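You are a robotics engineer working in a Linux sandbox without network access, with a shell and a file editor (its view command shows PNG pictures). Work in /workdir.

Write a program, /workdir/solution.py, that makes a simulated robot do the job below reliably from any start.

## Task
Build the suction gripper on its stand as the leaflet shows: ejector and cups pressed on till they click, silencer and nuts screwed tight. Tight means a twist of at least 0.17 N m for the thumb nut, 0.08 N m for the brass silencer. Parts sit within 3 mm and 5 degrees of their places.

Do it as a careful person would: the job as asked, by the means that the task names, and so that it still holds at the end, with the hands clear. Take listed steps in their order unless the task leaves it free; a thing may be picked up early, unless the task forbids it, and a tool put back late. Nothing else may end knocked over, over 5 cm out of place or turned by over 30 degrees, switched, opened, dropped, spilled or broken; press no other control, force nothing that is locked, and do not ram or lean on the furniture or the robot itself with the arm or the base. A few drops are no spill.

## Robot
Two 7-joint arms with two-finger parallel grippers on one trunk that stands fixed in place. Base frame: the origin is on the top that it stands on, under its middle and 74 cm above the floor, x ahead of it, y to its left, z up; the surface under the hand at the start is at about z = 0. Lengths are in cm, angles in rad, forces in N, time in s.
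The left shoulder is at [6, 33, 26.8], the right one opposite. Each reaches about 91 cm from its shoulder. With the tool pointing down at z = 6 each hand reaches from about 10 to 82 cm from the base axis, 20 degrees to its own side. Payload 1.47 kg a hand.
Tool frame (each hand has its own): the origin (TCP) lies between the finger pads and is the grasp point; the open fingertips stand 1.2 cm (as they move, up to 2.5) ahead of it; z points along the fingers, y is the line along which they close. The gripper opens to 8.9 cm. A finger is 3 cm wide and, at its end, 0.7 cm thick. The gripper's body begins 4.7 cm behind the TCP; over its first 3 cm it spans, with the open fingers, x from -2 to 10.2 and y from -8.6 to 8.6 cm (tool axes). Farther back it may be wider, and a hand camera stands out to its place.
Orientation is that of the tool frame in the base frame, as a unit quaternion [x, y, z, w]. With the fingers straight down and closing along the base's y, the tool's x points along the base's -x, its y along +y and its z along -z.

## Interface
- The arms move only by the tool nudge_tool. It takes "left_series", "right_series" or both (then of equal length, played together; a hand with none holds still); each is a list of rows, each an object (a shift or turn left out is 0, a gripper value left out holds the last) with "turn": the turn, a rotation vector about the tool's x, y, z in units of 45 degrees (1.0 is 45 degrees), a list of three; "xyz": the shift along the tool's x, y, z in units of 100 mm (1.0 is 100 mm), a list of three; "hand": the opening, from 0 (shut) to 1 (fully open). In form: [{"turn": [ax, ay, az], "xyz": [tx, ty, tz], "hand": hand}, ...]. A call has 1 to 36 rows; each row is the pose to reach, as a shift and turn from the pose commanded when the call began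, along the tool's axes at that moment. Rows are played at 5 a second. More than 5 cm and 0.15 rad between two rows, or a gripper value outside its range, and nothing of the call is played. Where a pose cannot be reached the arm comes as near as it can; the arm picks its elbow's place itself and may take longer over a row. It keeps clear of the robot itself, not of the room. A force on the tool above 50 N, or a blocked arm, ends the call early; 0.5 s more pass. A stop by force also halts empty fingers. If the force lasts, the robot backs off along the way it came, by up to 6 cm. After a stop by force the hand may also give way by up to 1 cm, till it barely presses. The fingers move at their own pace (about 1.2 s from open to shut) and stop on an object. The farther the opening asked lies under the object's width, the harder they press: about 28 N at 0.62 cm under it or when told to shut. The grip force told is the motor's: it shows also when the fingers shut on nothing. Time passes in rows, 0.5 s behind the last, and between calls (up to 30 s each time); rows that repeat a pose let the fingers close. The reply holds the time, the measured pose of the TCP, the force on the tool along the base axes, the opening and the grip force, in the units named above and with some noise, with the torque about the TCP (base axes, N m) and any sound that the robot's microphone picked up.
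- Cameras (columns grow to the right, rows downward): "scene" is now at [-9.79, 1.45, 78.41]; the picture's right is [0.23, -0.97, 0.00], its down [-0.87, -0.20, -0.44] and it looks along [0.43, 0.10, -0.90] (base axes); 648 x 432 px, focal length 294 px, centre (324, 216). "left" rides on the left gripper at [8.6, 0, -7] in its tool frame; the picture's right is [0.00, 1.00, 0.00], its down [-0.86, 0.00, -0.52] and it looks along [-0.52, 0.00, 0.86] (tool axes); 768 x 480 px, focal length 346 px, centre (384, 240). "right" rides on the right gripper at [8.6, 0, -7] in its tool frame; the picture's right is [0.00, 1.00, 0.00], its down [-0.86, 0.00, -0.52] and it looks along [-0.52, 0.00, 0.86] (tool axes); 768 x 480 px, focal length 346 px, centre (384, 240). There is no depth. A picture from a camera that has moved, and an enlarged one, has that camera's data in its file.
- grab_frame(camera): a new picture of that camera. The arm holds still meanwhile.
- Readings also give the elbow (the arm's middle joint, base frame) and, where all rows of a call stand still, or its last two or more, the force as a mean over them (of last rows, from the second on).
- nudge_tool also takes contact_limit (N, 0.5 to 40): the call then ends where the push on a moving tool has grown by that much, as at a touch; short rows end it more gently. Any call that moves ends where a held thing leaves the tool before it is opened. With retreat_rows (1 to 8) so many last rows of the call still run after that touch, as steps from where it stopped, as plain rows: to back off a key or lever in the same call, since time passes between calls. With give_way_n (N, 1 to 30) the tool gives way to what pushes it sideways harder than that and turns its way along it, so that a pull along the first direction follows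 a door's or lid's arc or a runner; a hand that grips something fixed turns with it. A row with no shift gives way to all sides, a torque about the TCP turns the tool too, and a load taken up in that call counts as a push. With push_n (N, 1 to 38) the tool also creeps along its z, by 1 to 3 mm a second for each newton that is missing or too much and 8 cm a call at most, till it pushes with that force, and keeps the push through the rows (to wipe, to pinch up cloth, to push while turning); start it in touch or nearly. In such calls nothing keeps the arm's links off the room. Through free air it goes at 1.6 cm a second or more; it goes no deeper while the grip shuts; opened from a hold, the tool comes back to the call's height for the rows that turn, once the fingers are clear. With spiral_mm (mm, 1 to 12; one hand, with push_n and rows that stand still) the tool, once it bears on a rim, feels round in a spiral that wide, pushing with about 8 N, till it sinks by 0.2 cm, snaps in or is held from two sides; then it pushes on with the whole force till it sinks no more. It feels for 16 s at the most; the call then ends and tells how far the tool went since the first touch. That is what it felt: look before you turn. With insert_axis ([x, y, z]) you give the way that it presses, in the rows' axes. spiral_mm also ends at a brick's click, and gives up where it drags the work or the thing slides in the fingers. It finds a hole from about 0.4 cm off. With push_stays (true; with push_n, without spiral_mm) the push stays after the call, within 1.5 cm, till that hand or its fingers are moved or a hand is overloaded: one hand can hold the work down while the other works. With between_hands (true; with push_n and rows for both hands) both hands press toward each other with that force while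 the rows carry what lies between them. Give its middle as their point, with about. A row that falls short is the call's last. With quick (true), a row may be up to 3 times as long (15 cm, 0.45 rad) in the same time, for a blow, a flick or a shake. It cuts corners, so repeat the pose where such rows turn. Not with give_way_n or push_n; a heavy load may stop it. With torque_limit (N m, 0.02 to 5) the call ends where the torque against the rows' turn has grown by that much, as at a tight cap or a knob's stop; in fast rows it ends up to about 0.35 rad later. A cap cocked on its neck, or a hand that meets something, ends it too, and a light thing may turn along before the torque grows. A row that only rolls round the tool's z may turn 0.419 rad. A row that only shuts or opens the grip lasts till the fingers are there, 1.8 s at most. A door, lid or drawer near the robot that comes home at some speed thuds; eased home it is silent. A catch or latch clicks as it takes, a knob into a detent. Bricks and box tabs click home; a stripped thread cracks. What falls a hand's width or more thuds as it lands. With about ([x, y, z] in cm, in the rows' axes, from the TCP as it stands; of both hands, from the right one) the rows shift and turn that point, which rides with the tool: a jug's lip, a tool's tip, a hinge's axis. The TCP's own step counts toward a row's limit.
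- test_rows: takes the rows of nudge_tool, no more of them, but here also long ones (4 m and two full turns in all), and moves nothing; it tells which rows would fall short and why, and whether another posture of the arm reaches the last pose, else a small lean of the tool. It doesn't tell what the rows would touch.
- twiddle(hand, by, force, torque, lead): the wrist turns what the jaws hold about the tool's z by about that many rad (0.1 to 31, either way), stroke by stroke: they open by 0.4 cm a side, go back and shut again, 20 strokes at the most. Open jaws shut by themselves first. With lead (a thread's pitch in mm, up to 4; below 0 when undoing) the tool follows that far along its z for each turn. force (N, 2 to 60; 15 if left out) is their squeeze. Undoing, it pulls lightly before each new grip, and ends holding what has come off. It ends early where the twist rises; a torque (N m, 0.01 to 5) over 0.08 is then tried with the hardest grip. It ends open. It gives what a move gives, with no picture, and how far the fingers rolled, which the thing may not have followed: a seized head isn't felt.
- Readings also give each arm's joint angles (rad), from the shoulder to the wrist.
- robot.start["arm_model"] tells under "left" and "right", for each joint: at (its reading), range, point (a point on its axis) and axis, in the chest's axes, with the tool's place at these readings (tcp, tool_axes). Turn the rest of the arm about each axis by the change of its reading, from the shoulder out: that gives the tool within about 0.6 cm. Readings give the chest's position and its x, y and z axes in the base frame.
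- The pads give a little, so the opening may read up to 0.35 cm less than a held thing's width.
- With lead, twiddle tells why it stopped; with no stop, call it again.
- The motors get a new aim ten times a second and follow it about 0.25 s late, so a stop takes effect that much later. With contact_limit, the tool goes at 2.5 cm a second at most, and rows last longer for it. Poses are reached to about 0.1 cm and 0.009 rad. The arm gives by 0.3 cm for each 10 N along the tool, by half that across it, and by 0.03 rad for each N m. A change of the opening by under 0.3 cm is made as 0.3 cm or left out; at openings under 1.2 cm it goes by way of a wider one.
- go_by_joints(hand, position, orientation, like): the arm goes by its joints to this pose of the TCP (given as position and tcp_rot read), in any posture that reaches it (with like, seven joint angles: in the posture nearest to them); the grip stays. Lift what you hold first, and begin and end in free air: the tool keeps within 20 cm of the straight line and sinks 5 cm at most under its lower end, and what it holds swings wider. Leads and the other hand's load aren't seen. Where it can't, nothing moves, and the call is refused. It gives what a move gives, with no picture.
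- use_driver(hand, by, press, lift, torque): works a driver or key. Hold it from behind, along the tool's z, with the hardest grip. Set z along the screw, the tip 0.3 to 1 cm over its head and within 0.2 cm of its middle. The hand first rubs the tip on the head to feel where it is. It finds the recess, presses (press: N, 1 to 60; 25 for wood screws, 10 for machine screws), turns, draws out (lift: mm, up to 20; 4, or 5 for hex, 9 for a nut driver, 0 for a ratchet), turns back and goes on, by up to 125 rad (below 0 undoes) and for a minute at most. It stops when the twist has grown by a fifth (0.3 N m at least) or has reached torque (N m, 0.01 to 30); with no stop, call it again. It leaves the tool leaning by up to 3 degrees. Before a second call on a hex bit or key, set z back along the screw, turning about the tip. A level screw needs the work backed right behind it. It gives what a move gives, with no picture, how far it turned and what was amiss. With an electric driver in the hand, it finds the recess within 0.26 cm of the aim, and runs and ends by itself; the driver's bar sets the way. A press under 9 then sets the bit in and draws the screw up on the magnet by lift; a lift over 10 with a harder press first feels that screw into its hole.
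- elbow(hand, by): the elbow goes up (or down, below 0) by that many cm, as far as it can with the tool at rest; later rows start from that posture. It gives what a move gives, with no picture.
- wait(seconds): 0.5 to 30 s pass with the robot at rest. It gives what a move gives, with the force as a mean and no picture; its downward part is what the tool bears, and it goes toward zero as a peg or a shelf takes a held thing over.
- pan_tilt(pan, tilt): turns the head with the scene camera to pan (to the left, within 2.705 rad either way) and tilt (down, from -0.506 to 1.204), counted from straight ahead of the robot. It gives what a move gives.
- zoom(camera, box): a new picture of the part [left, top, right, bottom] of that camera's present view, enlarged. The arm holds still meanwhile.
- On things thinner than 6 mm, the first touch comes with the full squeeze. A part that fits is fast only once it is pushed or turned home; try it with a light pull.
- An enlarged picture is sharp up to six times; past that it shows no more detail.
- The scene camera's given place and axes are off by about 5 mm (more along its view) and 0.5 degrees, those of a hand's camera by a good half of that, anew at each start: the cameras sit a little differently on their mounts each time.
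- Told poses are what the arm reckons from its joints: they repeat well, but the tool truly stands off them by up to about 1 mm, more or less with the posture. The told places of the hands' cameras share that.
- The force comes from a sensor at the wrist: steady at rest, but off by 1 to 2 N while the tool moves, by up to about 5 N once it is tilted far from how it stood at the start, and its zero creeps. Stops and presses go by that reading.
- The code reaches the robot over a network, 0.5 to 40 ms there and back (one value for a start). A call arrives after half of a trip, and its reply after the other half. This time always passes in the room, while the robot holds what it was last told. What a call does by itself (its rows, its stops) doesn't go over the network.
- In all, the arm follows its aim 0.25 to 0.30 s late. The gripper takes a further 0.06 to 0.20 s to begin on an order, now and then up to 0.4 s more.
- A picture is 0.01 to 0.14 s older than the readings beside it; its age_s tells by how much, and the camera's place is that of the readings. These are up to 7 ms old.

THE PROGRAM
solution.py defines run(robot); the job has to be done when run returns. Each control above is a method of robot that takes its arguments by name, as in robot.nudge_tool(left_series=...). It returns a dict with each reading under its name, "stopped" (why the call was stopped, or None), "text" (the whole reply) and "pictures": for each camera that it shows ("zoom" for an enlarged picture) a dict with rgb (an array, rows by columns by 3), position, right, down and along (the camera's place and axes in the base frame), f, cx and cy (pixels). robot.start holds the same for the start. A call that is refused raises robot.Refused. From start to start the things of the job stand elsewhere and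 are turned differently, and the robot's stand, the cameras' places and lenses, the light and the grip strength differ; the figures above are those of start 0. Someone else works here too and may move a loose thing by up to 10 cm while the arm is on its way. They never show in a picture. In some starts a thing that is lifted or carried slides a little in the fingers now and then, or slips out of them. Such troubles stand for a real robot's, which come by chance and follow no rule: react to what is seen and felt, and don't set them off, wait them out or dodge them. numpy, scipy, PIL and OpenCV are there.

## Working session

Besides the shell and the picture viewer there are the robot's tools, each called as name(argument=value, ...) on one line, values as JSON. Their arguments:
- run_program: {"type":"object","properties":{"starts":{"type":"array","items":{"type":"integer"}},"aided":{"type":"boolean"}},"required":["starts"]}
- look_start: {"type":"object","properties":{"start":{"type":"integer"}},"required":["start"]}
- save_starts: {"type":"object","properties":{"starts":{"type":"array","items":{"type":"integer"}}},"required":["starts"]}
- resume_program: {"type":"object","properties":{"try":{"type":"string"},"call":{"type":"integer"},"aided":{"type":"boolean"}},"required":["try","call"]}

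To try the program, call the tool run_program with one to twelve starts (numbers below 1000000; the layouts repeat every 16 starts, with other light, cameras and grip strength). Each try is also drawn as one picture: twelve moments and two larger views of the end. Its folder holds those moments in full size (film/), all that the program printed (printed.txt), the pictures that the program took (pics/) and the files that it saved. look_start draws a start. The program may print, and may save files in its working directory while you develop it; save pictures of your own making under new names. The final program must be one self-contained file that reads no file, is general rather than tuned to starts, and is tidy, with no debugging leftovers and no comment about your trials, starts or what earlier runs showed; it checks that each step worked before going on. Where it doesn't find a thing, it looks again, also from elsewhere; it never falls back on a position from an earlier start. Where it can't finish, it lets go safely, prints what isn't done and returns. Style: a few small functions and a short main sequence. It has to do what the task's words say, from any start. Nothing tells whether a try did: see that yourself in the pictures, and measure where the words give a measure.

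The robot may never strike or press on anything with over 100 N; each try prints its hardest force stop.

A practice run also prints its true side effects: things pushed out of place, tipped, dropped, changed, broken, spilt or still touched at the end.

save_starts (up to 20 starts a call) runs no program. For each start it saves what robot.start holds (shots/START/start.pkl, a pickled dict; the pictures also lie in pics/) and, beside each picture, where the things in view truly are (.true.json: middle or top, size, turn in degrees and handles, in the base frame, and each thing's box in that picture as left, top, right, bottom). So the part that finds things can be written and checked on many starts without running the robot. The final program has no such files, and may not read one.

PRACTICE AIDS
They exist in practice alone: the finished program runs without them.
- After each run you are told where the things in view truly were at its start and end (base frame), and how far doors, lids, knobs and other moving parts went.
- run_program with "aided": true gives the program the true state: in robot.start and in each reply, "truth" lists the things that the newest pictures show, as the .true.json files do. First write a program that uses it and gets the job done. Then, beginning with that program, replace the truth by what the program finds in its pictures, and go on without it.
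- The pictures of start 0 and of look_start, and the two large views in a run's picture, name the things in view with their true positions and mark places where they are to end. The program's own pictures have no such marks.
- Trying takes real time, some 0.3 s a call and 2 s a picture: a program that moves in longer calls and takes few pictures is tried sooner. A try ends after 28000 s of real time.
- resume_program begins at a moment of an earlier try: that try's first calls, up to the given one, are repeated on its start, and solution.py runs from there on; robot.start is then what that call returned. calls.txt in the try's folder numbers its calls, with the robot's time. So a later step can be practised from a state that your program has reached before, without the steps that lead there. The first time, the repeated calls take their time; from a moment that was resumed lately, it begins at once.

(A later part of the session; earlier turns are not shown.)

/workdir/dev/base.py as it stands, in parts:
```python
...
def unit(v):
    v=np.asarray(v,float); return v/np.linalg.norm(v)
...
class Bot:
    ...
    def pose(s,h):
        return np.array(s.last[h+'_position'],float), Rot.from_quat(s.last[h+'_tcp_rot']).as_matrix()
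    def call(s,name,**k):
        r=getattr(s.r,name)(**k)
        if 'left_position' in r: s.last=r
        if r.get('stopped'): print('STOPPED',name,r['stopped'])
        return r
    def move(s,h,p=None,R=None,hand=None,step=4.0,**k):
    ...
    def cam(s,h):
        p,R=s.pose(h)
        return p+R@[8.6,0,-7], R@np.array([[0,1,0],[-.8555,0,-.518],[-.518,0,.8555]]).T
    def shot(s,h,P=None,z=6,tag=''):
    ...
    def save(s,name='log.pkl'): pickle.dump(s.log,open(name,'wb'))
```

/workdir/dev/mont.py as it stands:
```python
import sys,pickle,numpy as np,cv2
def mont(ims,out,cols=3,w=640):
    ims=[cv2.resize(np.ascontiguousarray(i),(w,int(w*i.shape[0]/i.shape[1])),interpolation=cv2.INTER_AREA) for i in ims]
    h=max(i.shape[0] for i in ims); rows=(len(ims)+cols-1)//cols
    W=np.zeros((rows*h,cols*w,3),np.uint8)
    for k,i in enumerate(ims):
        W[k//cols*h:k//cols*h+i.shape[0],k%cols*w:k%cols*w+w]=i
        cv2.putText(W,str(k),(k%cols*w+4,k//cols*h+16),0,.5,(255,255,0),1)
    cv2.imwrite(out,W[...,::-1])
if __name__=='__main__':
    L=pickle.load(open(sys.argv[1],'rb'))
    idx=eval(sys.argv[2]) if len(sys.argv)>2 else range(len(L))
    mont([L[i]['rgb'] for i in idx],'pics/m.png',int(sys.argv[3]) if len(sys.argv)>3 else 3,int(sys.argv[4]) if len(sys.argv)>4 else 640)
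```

View /workdir/pics/m1.png

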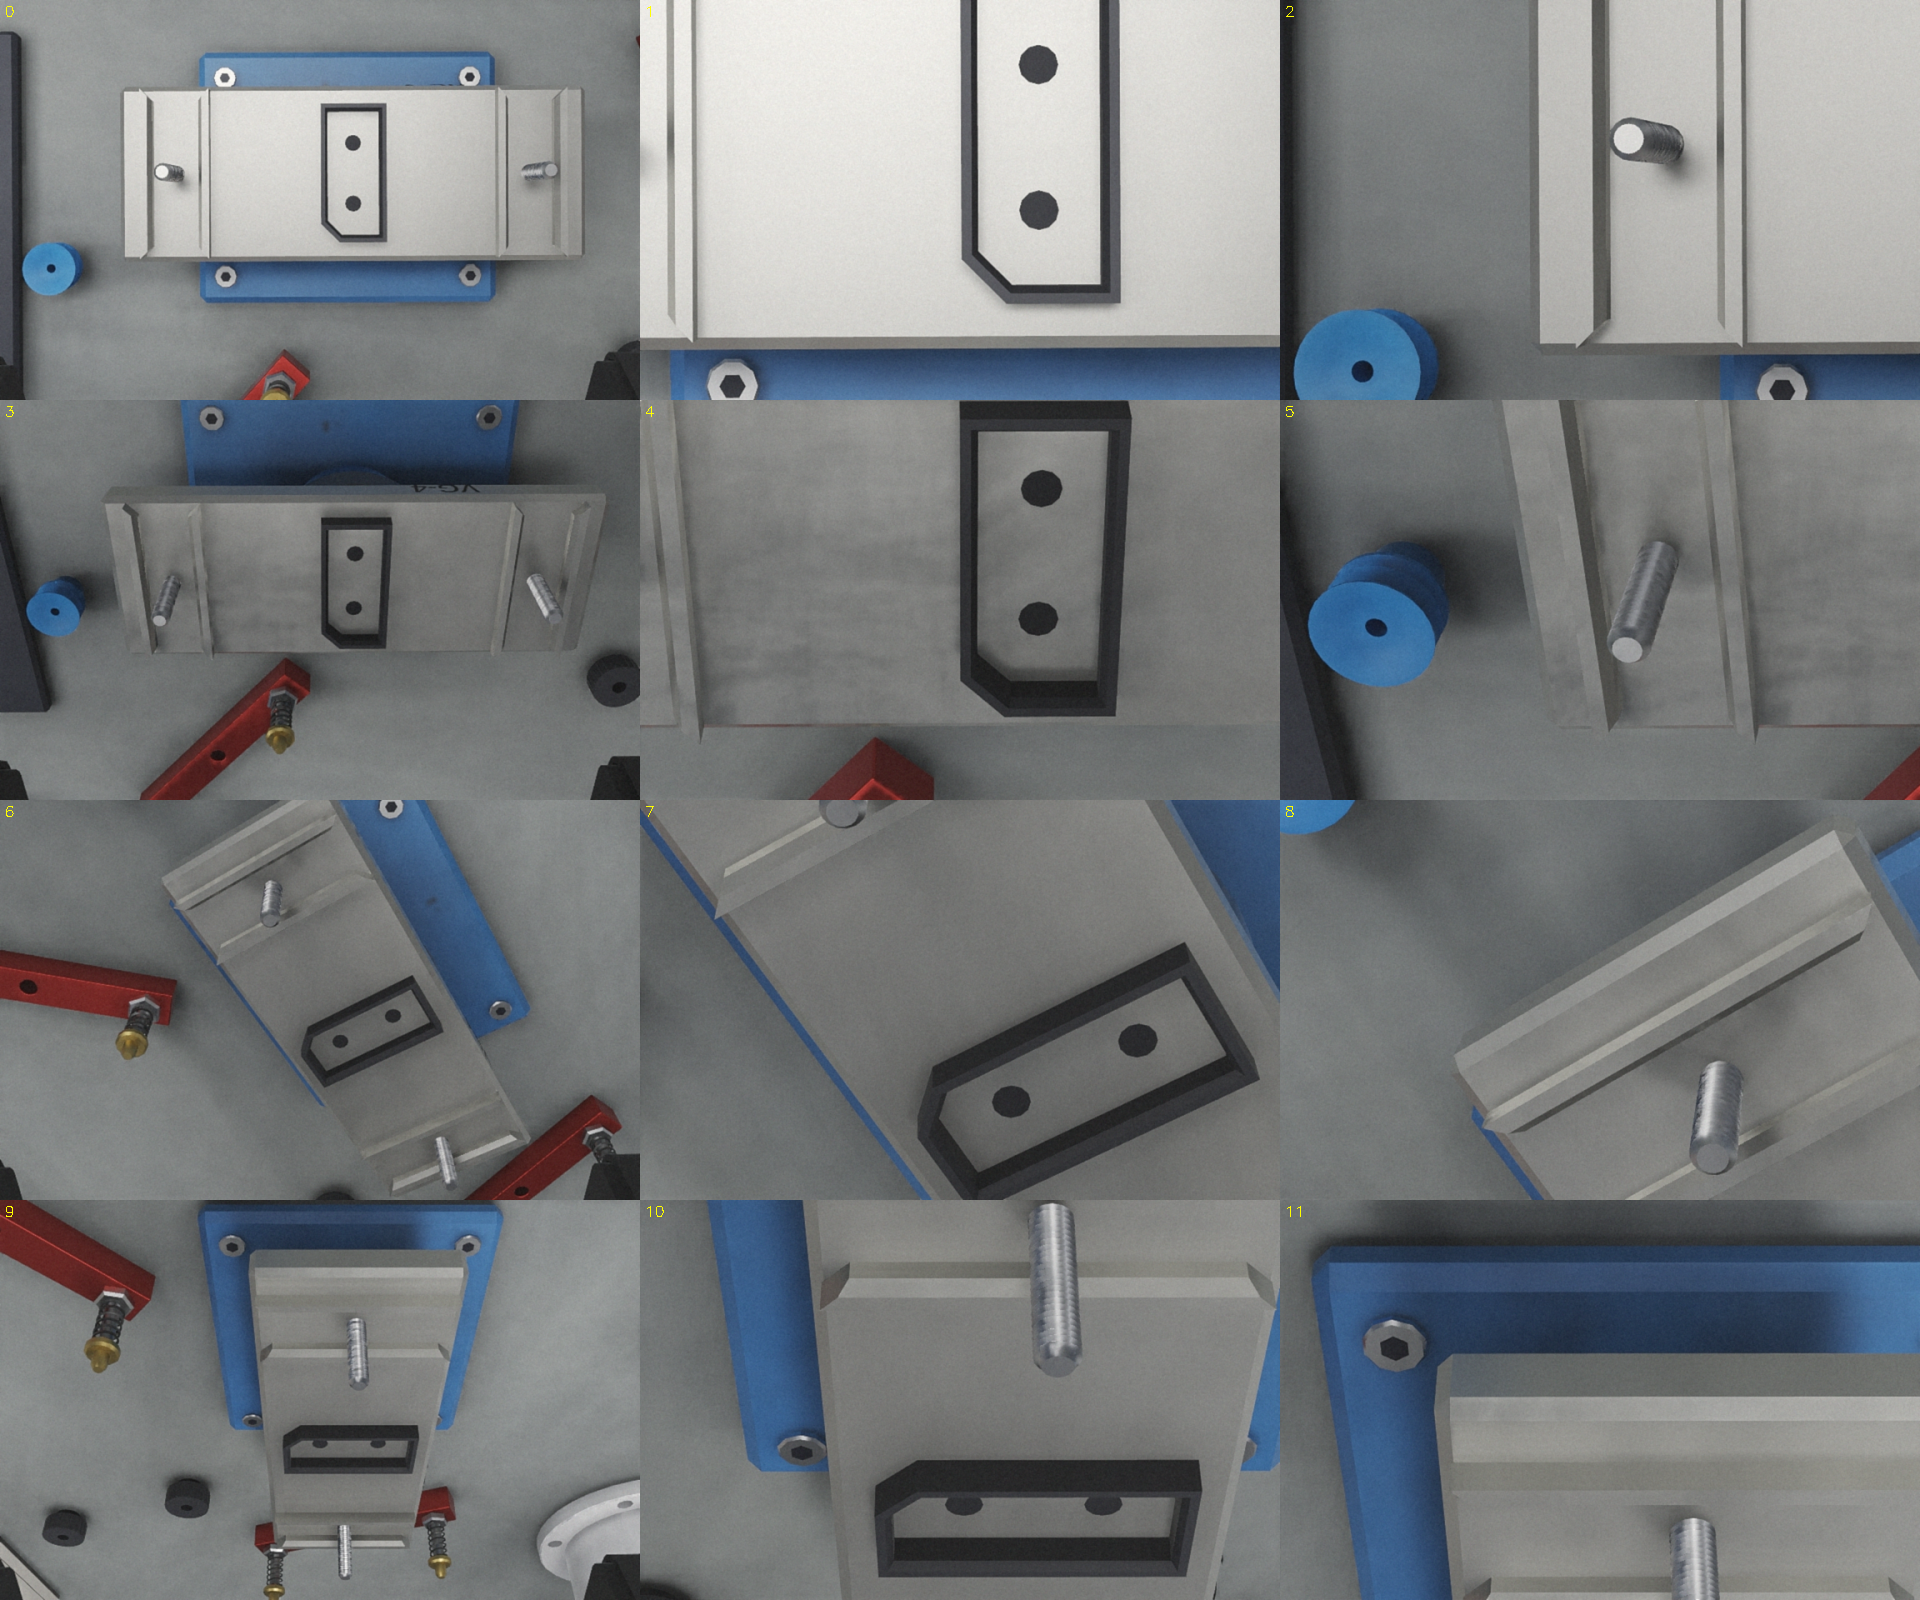

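View /workdir/pics/m.png

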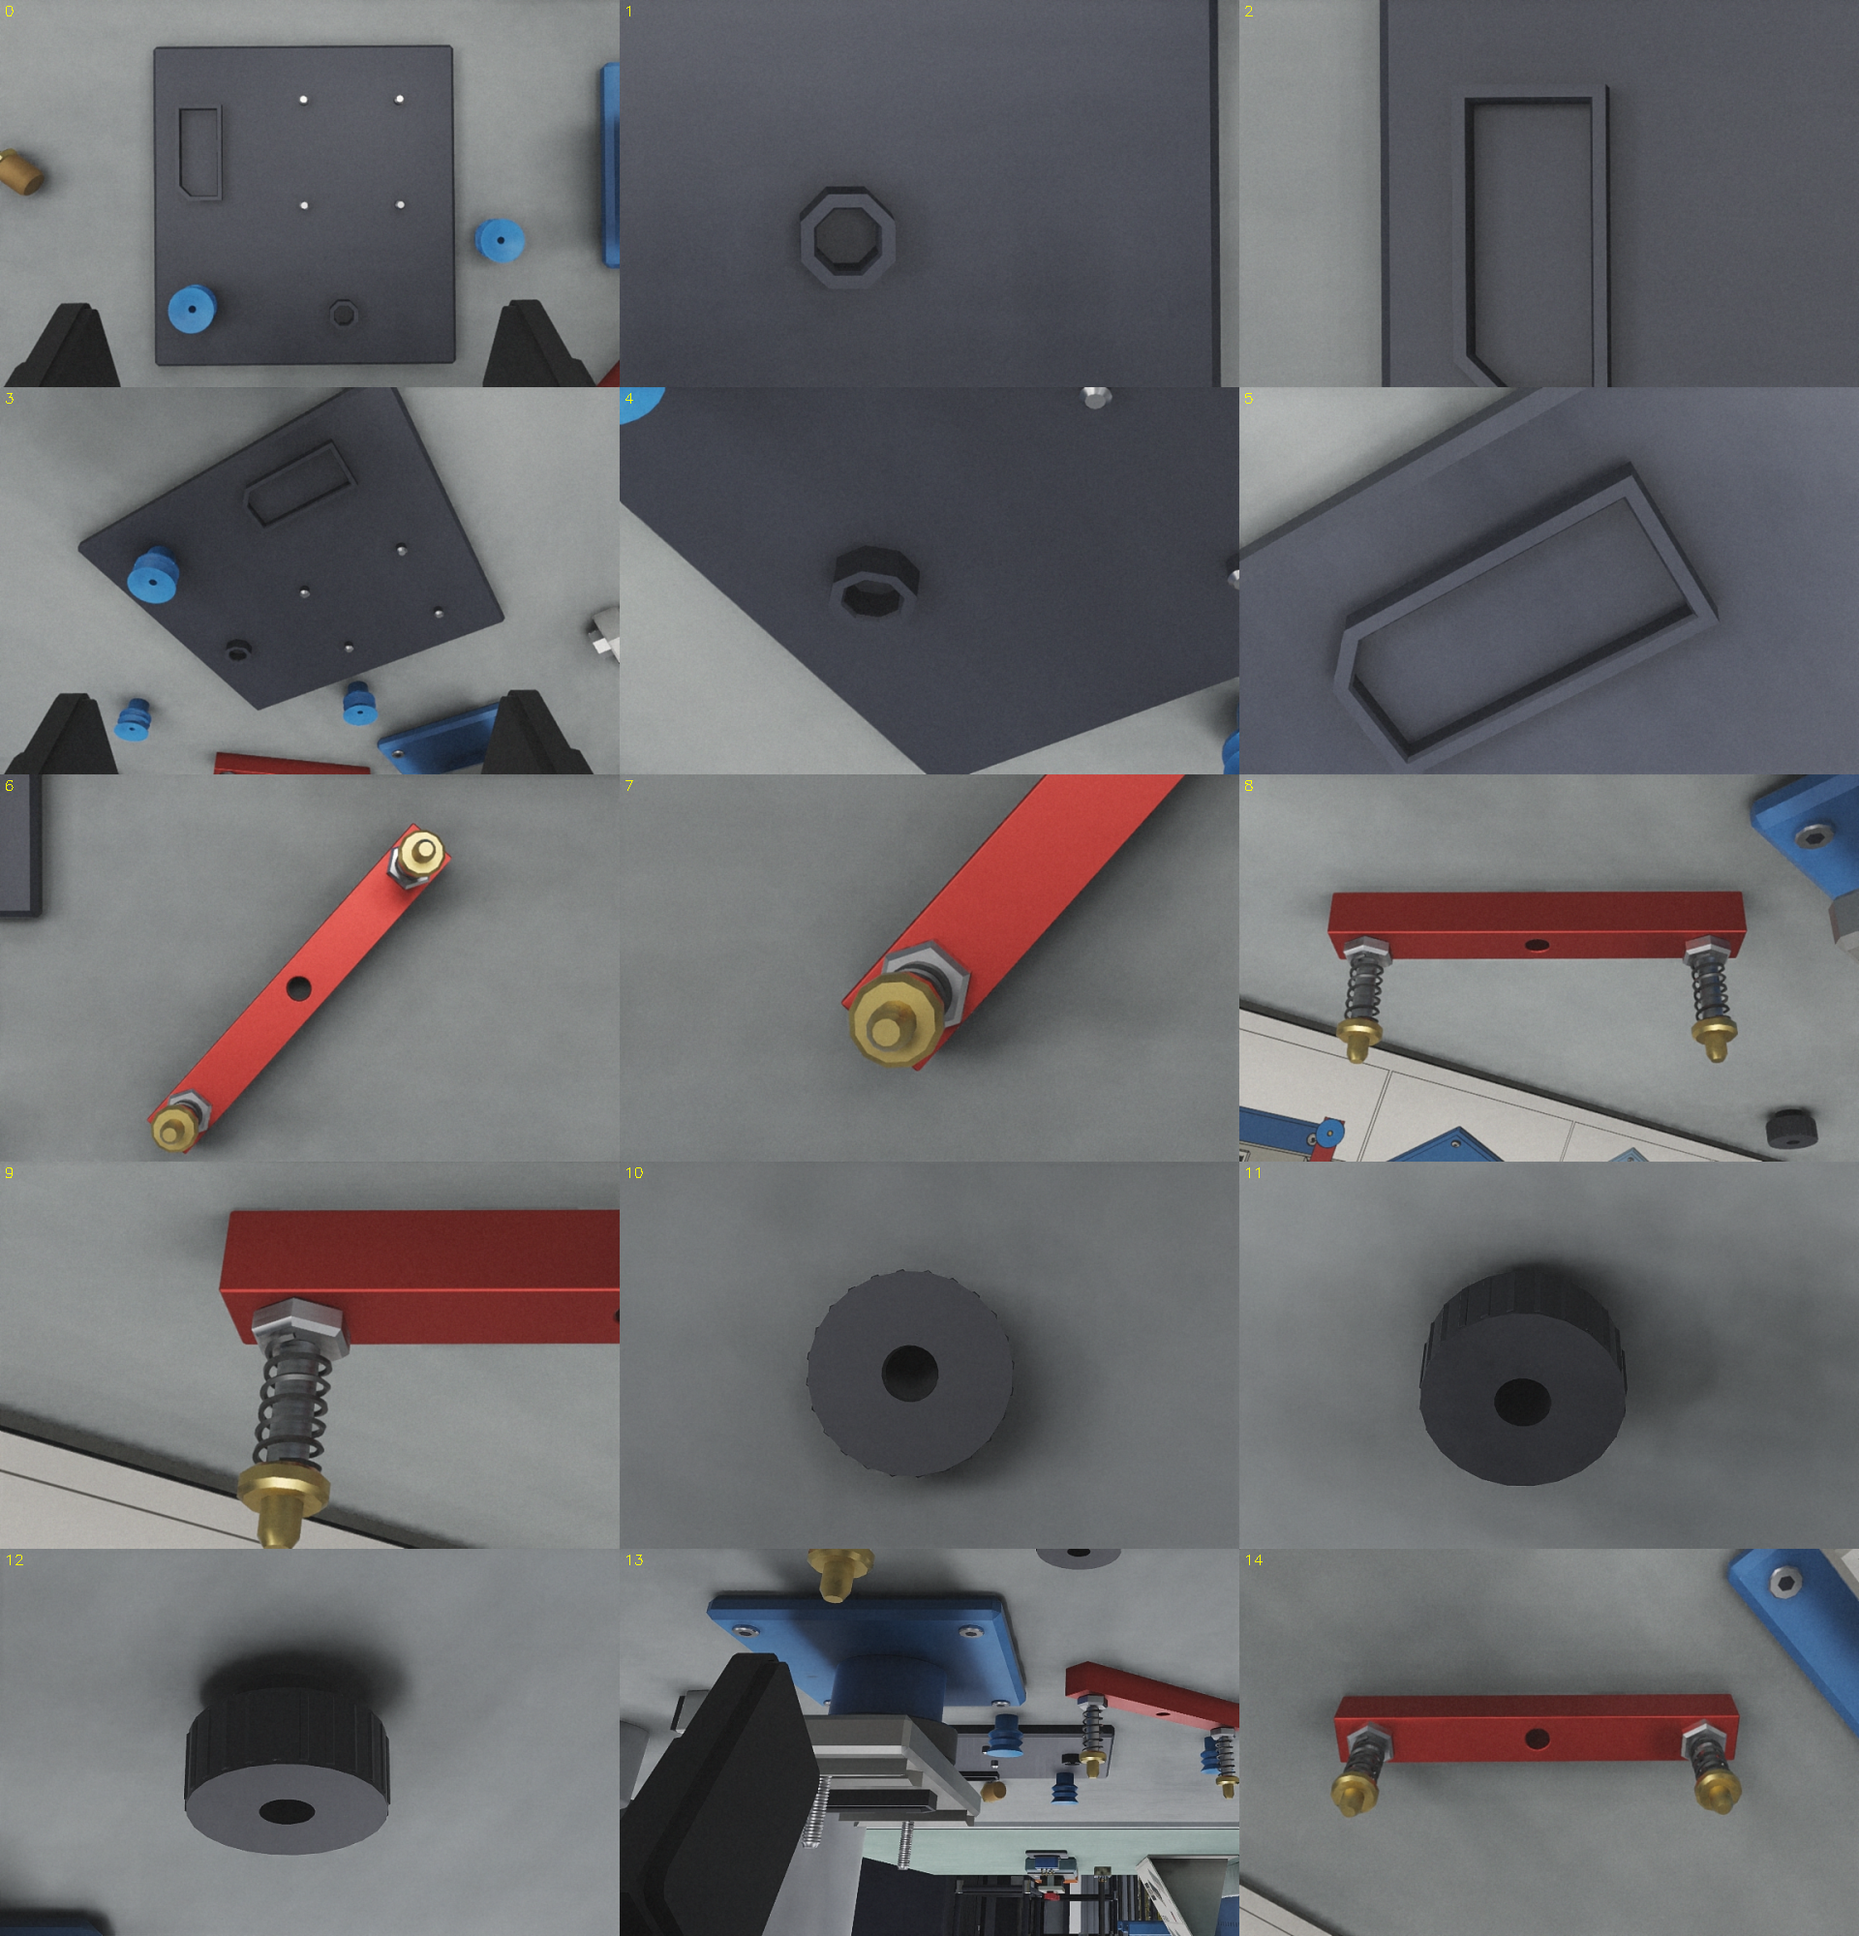

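```bash
cd /workdir; cat >> dev/base.py <<'E'
def T_(R=np.eye(3),p=(0,0,0)):
    T=np.eye(4); T[:3,:3]=R; T[:3,3]=p; return T
class Kin:
    def __init__(s,start,h):
        m=start['arm_model'][h]; c=np.array(start['chest position'])
        s.q0=np.array(m['at']); s.rng=np.array(m['range']); s.pt=np.array(m['point'])+c; s.ax=np.array([unit(a) for a in m['axis']])
        s.T0=T_(Rot.from_quat(start[h+'_tcp_rot']).as_matrix(),np.array(m['tcp'])+c)
    def fk(s,q):
        T=np.eye(4); P=[];A=[]
        Rs=Rot.from_rotvec(s.ax*(q-s.q0)[:,None]).as_matrix()
        for i in range(7):
            P.append(T[:3,:3]@s.pt[i]+T[:3,3]);A.append(T[:3,:3]@s.ax[i])
            T=T@T_(Rs[i],s.pt[i]-Rs[i]@s.pt[i])
        return T@s.T0,np.array(P),np.array(A)
    def ik(s,G,q):
        q=np.array(q,float); qs=q.copy()
        for i in range(100):
            T,P,A=s.fk(q)
            e=np.r_[(G[:3,3]-T[:3,3])/30,Rot.from_matrix(G[:3,:3]@T[:3,:3].T).as_rotvec()]
            J=np.r_[np.cross(A,T[:3,3]-P).T/30,A.T]
            d=J.T@np.linalg.solve(J@J.T+1e-3*np.eye(6),e)
            q=np.clip(q+d/max(1,np.abs(d).max()/.3),s.rng[:,0]+.1,s.rng[:,1]-.1)
            if np.abs(e).max()<1e-3: return q
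def frame(z,x):
    z=unit(z); x=unit(np.array(x)-z*(z@x)); return np.c_[x,np.cross(z,x),z]
def goj(b,h,p,R,like=None):
    k={} if like is None else dict(like=[float(v) for v in like])
    try:
        r=b.call('go_by_joints',hand=h,position=[float(v) for v in p],orientation=list(Rot.from_matrix(R).as_quat()),**k)
        print(h,'goj',r['time_s'],b.pose(h)[0],r[h+'_joint angles'],like if like is None else np.round(like,2))
    except b.r.Refused as e: print('REFUSED',e)
E
cat > dev/e3.py <<'E'
def run(robot):
    b=Bot(robot)
    b.move('left',[36,40,34])
    b.move('right',[36,-15,32])
    Rl=frame([0,-.7,-.7],[0,-.7,.7])
    Rl=frame([0,-1,-.25],[0,0,1])
    goj(b,'left',[36,14,36],Rl)
    print(b.last['text'])
    c,C=b.cam('left'); print(c,C)
    P=c+C[:,2]*30-C[:,1]*3
    print(P)
    # right tool: z along picture down, x toward/away from the camera
    z=C[:,1]
    for nm,x in [('back',C[:,2]),('side',C[:,0])]:
        R=frame(z,x)
        goj(b,'right',P+z*3,R)
        for g in ([1,.6,.36,.25,0] if nm=='back' else [1,.25]):
            b.move('right',hand=g); b.call('wait',seconds=1.5)
            print(b.last['right_finger_gap'])
            b.shot('left',P,2,nm); b.log[-1]['other']=b.pose('right'); b.log[-1]['ogap']=b.last['right_finger_gap']
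            if g in (1,.25):
                b.shot('left',P+z*3,5,nm); b.log[-1]['other']=b.pose('right'); b.log[-1]['ogap']=b.last['right_finger_gap']
        b.shot('left');b.log[-1]['other']=b.pose('right'); b.log[-1]['ogap']=b.last['right_finger_gap']
    b.shot('right')
    b.save()
E
cat dev/base.py dev/e3.py > solution.py
```

```text
(no output)
```

run_program(starts=[0])

```text
start 0: the program ran to its end; ended at 40 s after 33 calls; force stops 0; side effects: none; picture: runs/006_start0/film.png
truly, at the start (base frame, cm): cup arm middle [37.7, 8.7, 2.6], turned -132.0 degrees; cup arm middle [24.1, 31.0, 2.6], turned -68.0 degrees; thumb nut middle [33.5, 27.9, 0.8], turned -10.0 degrees; suction cup middle [32.0, -13.0, 1.9], turned -66.0 degrees; suction cup middle [10.5, 15.3, 1.1], turned 26.0 degrees; thumb nut middle [41.3, 31.3, 0.8], turned -90.0 degrees; suction cup middle [28.8, 2.4, 1.1], turned 91.0 degrees; suction cup middle [42.5, -3.6, 1.1], turned -107.0 degrees; vacuum ejector middle [13.1, 5.8, 1.1], turned -116.0 degrees; brass silencer middle [25.0, -22.9, 0.8], turned 144.0 degrees; leaflet middle [57.2, 23.6, 13.3], turned -82.0 degrees; cup holder middle [27.0, -7.5, 0.7], turned -90.0 degrees
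truly, at the end (base frame, cm): cup arm middle [37.7, 8.7, 2.6], turned -132.0 degrees; cup arm middle [24.1, 31.0, 2.6], turned -68.0 degrees; thumb nut middle [33.5, 27.9, 0.8], turned -10.0 degrees; suction cup middle [32.0, -13.0, 1.9], turned -66.0 degrees; suction cup middle [10.5, 15.3, 1.1], turned 26.0 degrees; thumb nut middle [41.3, 31.3, 0.8], turned -90.0 degrees; suction cup middle [28.8, 2.4, 1.1], turned 91.0 degrees; suction cup middle [42.5, -3.6, 1.1], turned -107.0 degrees; vacuum ejector middle [13.1, 5.8, 1.1], turned -116.0 degrees; brass silencer middle [25.0, -22.9, 0.8], turned 144.0 degrees; cup holder middle [27.0, -7.5, 0.7], turned -90.0 degrees; leaflet middle [57.2, 23.6, 13.3], turned -82.0 degrees
left goj 8.0 [35.98 13.96 35.96] [1.199, -1.22, -1.004, 2.697, 0.391, 0.749, -1.44] None
time_s: 8.0
left_position: [35.98, 13.96, 35.96]
left_tcp_rot: [0.558, -0.557, 0.435, 0.436]
left_force: [0.0, 0.0, -0.6]
left_torque: [-0.07, 0.03, -0.04]
left_finger_gap: 8.88
left_finger_force: 0.0
left_joint angles: [1.199, -1.22, -1.004, 2.697, 0.391, 0.749, -1.44]
left_elbow: [0.5, 59.39, 39.48]
right_position: [36.0, -14.95, 31.97]
right_tcp_rot: [0.001, 1.0, 0.0, 0.0]
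right_force: [0.0, 0.2, -0.1]
right_torque: [-0.03, -0.01, -0.01]
right_finger_gap: 8.88
right_finger_force: 0.1
right_joint angles: [0.639, -0.44, -0.077, 2.201, -0.033, 1.381, -2.566]
right_elbow: [-0.0, -37.87, 55.5]
chest position: [-0.0, -0.01, 26.81]
chest axes: [[1.0, 0.0, 0.0], [0.0, 1.0, 0.0], [0.0, 0.0, 1.0]]
head pan, tilt: [0.229, 1.114]
[35.99877007 18.67005161 45.99867827] [[-9.99998002e-01 -1.57116353e-03 -1.23633526e-03]
 [-2.43772317e-04  7.09681951e-01 -7.04667098e-01]
 [ 1.98414681e-03 -7.04665389e-01 -7.09680916e-01]]
[35.9663935  -4.59900718 26.82224696]
right goj 13.1 [35.96 -2.49 24.7 ] [0.281, -0.398, 0.237, 2.552, 1.101, 0.874, 1.382] None
8.88
5.28
3.21
2.19
0.0
right goj 31.7 [35.91 -2.43 24.7 ] [-0.503, -0.641, 0.862, 2.522, 1.365, 1.265, 2.824] None
8.85
2.25
```

```bash
cd /workdir; python3 dev/mont.py runs/006_start0/log.pkl "[0,2,3,4,5,6,7,8,10,11,12,13]"
```

```text
(no output)
```

View /workdir/pics/m.png

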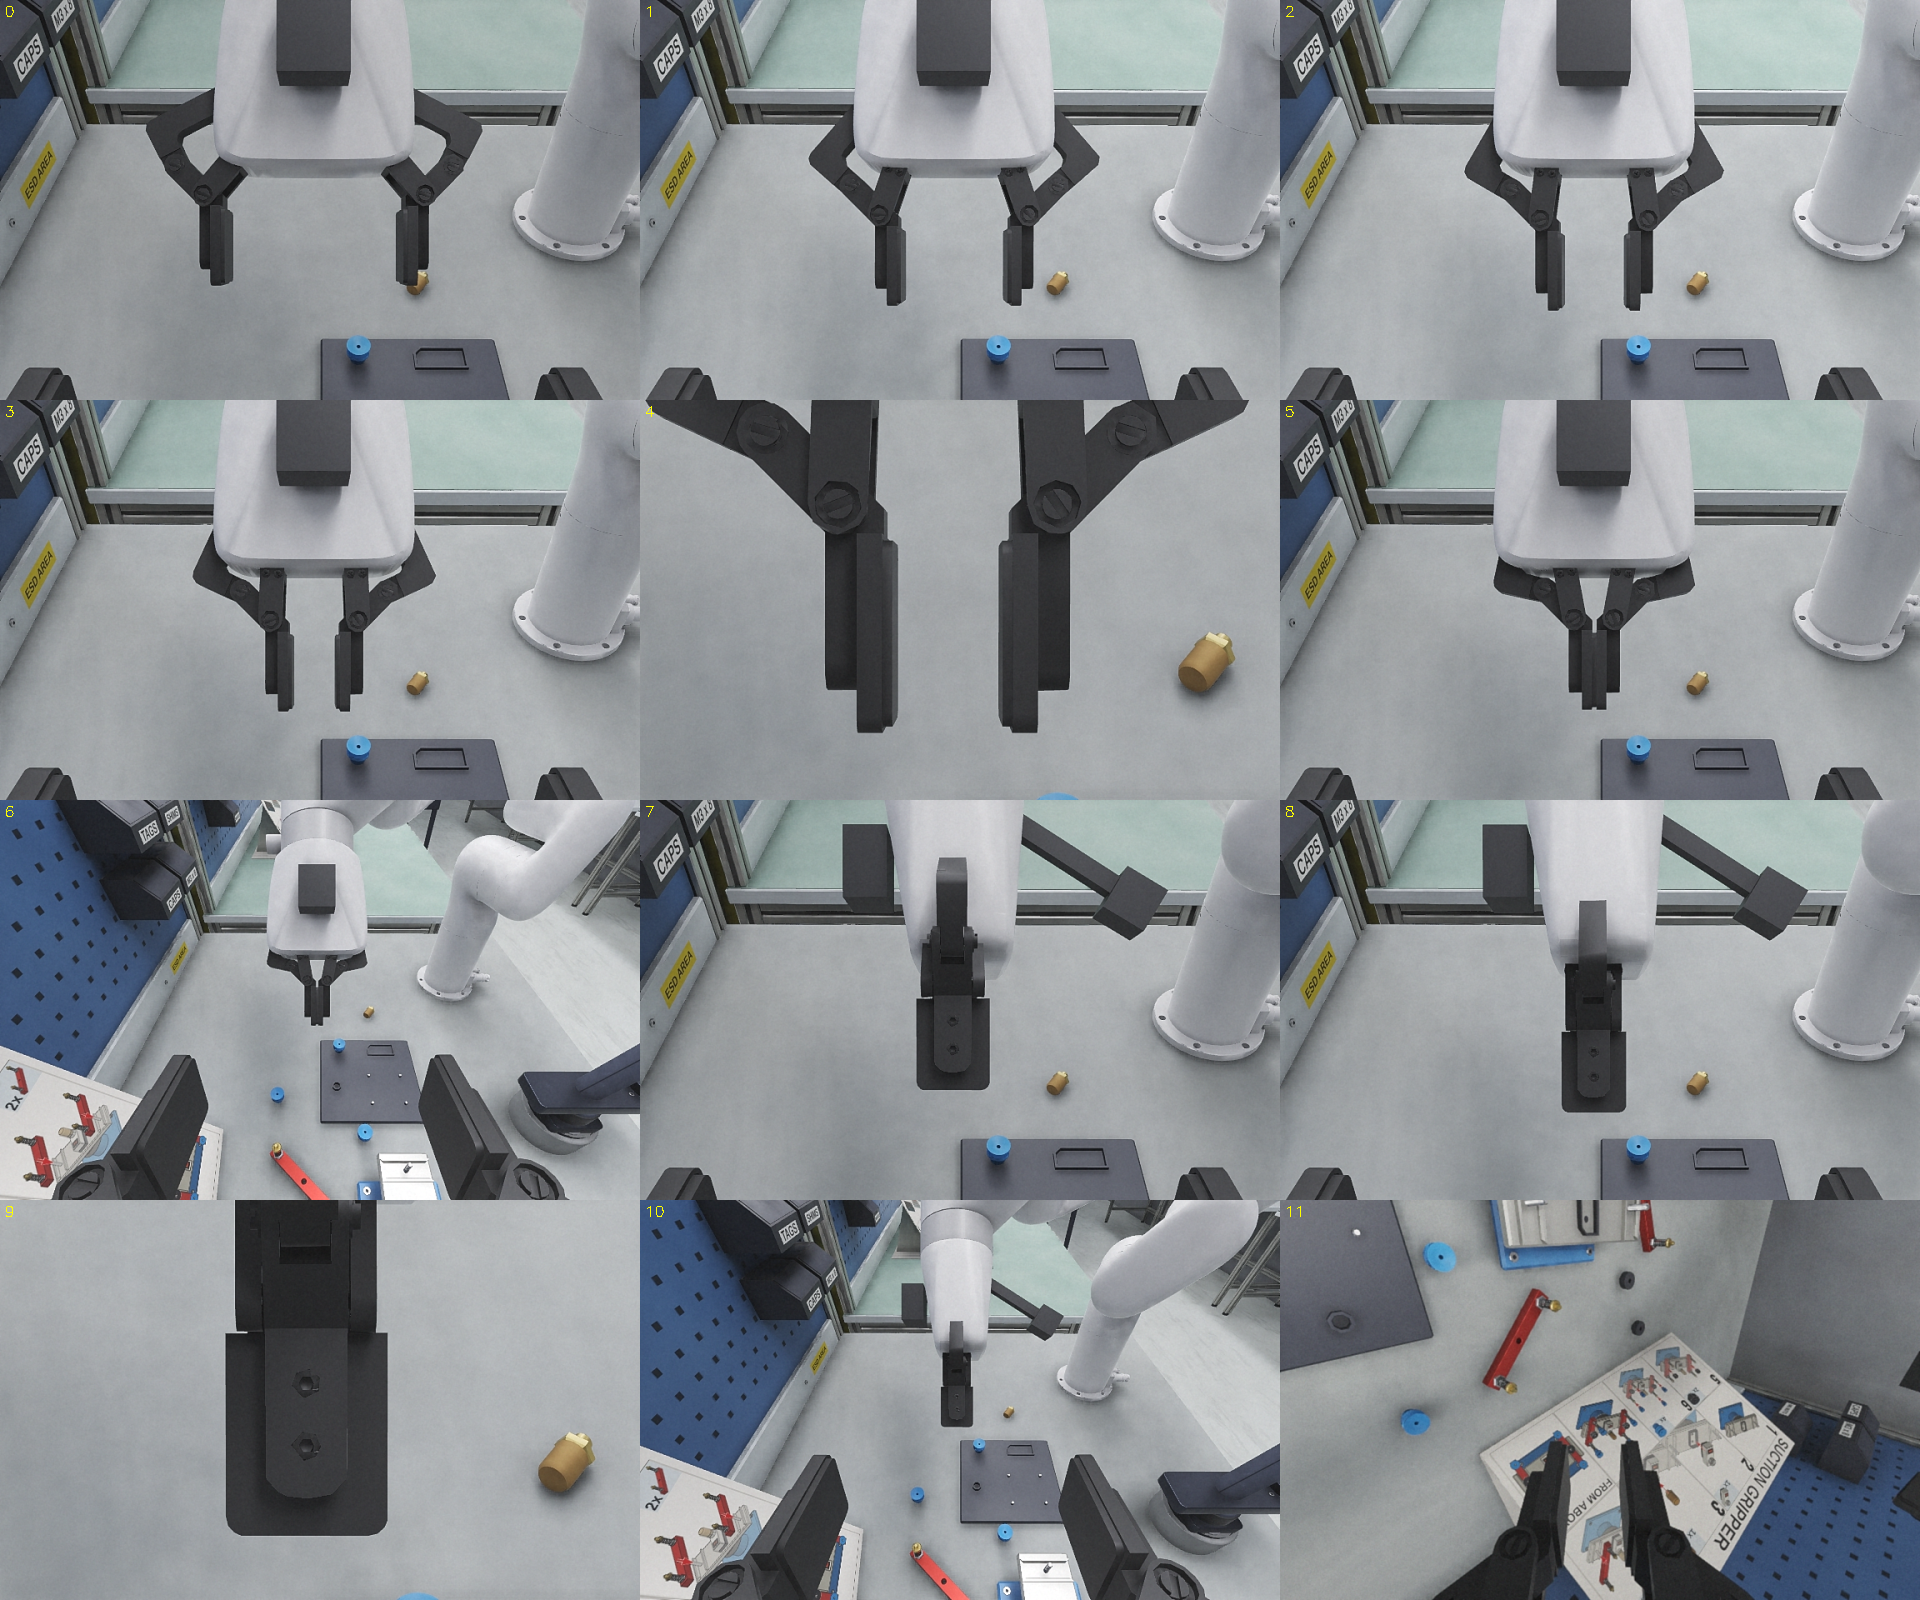

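```bash
cd /workdir; cat > dev/ortho.py <<'E'
import numpy as np,cv2,pickle
def proj(pic,P):
    d=np.asarray(P,float)-pic['position']; z=d@pic['along']
    return np.stack([pic['cx']+pic['f']*(d@pic['right'])/z,pic['cy']+pic['f']*(d@pic['down'])/z],-1)
def ortho(pic,O,U,V,ur,vr,s,step=1,gamma=1):
    u=np.arange(ur[0],ur[1],1/s); v=np.arange(vr[0],vr[1],1/s)
    P=np.array(O)+u[None,:,None]*np.array(U)+v[:,None,None]*np.array(V)
    q=(proj(pic,P)-.5).astype(np.float32)
    im=cv2.remap(pic['rgb'],q[...,0],q[...,1],cv2.INTER_LINEAR)
    im=(255*(im/255.)**gamma).astype(np.uint8); g=im.copy()
    for a in np.arange(np.ceil(ur[0]/step)*step,ur[1],step):
        x=int(round((a-ur[0])*s)); cv2.line(g,(x,0),(x,im.shape[0]),(0,255,0),1)
    for a in np.arange(np.ceil(vr[0]/step)*step,vr[1],step):
        x=int(round((a-vr[0])*s)); cv2.line(g,(0,x),(im.shape[1],x),(0,255,0),1)
    im=cv2.addWeighted(im,.7,g,.3,0)
    for a in np.arange(np.ceil(ur[0]/step)*step,ur[1],step): cv2.putText(im,'%g'%round(a,2),(int(round((a-ur[0])*s))+1,10),0,.35,(255,0,0),1)
    for a in np.arange(np.ceil(vr[0]/step)*step,vr[1],step): cv2.putText(im,'%g'%round(a,2),(0,int(round((a-vr[0])*s))-1),0,.35,(255,0,0),1)
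    return im
E
python3 - <<'E'
import sys; sys.path.insert(0,'dev')
from ortho import *; from mont import mont
L=pickle.load(open('runs/006_start0/log.pkl','rb'))
ims=[]
for i in (0,4,7):
    p,R=L[i]['other']; ims.append(ortho(L[i],p,-R[:,1],R[:,2],(-10,10),(-17,4),32,1,.6))
for i in (8,10,12):
    p,R=L[i]['other']; ims.append(ortho(L[i],p,R[:,0],R[:,2],(-7,13),(-17,4),32,1,.6))
mont(ims,'pics/m.png',3,640)
E
```

```text
(no output)
```

View /workdir/pics/m.png

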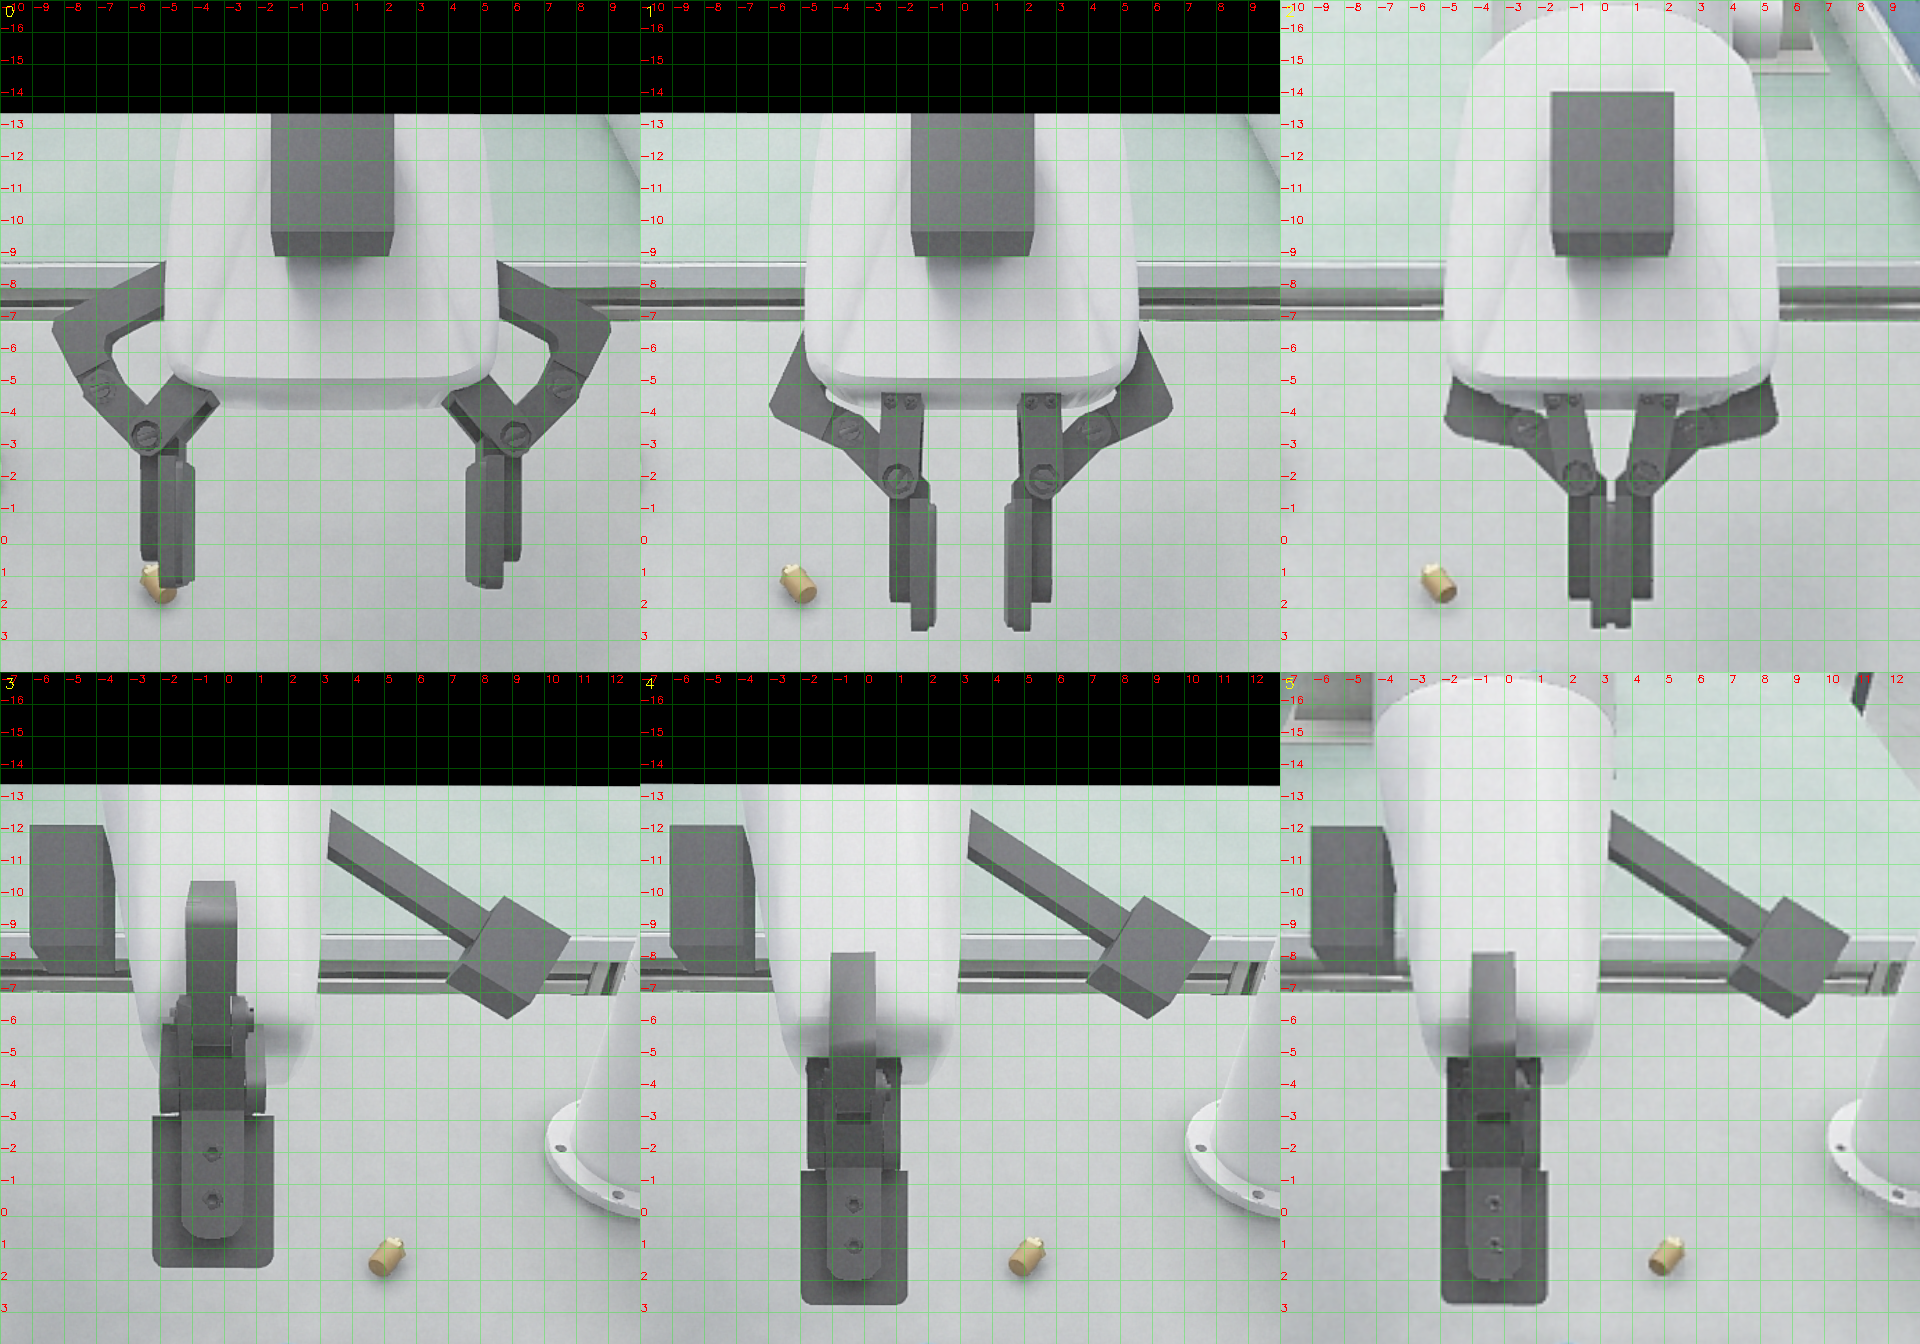

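```bash
cd /workdir; python3 - <<'E'
import sys; sys.path.insert(0,'dev')
from ortho import *; from mont import mont
L=pickle.load(open('runs/005_start0/log.pkl','rb'))
def tri(obs):
    A=np.zeros((3,3));b=np.zeros(3)
    for i,u,v in obs:
        p=L[i]; u=u*1.2;v=v*1.2
        d=p['along']+p['right']*(u-p['cx'])/p['f']+p['down']*(v-p['cy'])/p['f']; d/=np.linalg.norm(d)
        M=np.eye(3)-np.outer(d,d);A+=M;b+=M@p['position']
    return np.linalg.solve(A,b).round(2)
print('dot1',tri([(0,353,143),(3,355,153),(6,393,216),(12,378,243)]))
print('dot2',tri([(0,353,203),(3,353,208),(6,340,241),(12,320,243)]))
print('studR',tri([(0,161,172),(3,159,221),(6,270,118),(12,359,183)]))
print('studL',tri([(0,551,170),(3,556,219),(6,450,383),(12,346,375)]))
print('screw',tri([(0,224,77),(3,211,18),(6,390,7),(12,468,46)]))
print('screw',tri([(0,469,76),(3,489,17),(6,500,210),(12,438,220)]))
print('sock',tri([(0,386,241),(3,386,248),(6,324,286),(12,284,273)]))
E
```

```text
dot1 [24.34 14.74  6.92]
dot2 [26.46 14.72  6.95]
studR [25.42  8.54  9.32]
studL [25.38 20.94  9.19]
screw [21.29  9.57  2.12]
screw [21.16 19.75  2.07]
sock [27.77 15.85  7.51]
```

```bash
cd /workdir; python3 - <<'E'
import sys; sys.path.insert(0,'dev')
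from ortho import *; from mont import mont
L=pickle.load(open('runs/005_start0/log.pkl','rb')); K=pickle.load(open('runs/004_start0/log.pkl','rb'))
ims=[]
def d(a): return np.array([np.cos(np.radians(a)),np.sin(np.radians(a)),0])
Z=np.array([0,0,1.])
ims.append(ortho(K[1],[25,-22.9,.8],d(54),d(-36),(-2,2),(-2,2),160,.2))
ims.append(ortho(K[8],[13.1,5.8,2.1],d(-26-0+125),d(9),(-3.2,3.2),(-3.2,3.2),100,.4))
ims.append(ortho(K[7],[32,-13,.8],d(150),Z,(-2,2),(-1,3),160,.2))
ims.append(ortho(L[34],[33.5,27.9,0],d(0),Z,(-2,2),(-1.5,2.5),160,.2,.6))
ims.append(ortho(L[29],[37.7,8.7,0],d(138),Z,(-7.5,-1.1),(-1,5.4),100,.4,.6))
ims.append(ortho(L[0],[25.4,14.7,7],d(90),d(0),(-8.5,8.5),(-8.5,8.5),37.6,1))
mont(ims,'pics/m.png',3,640)
E
```

```text
(no output)
```

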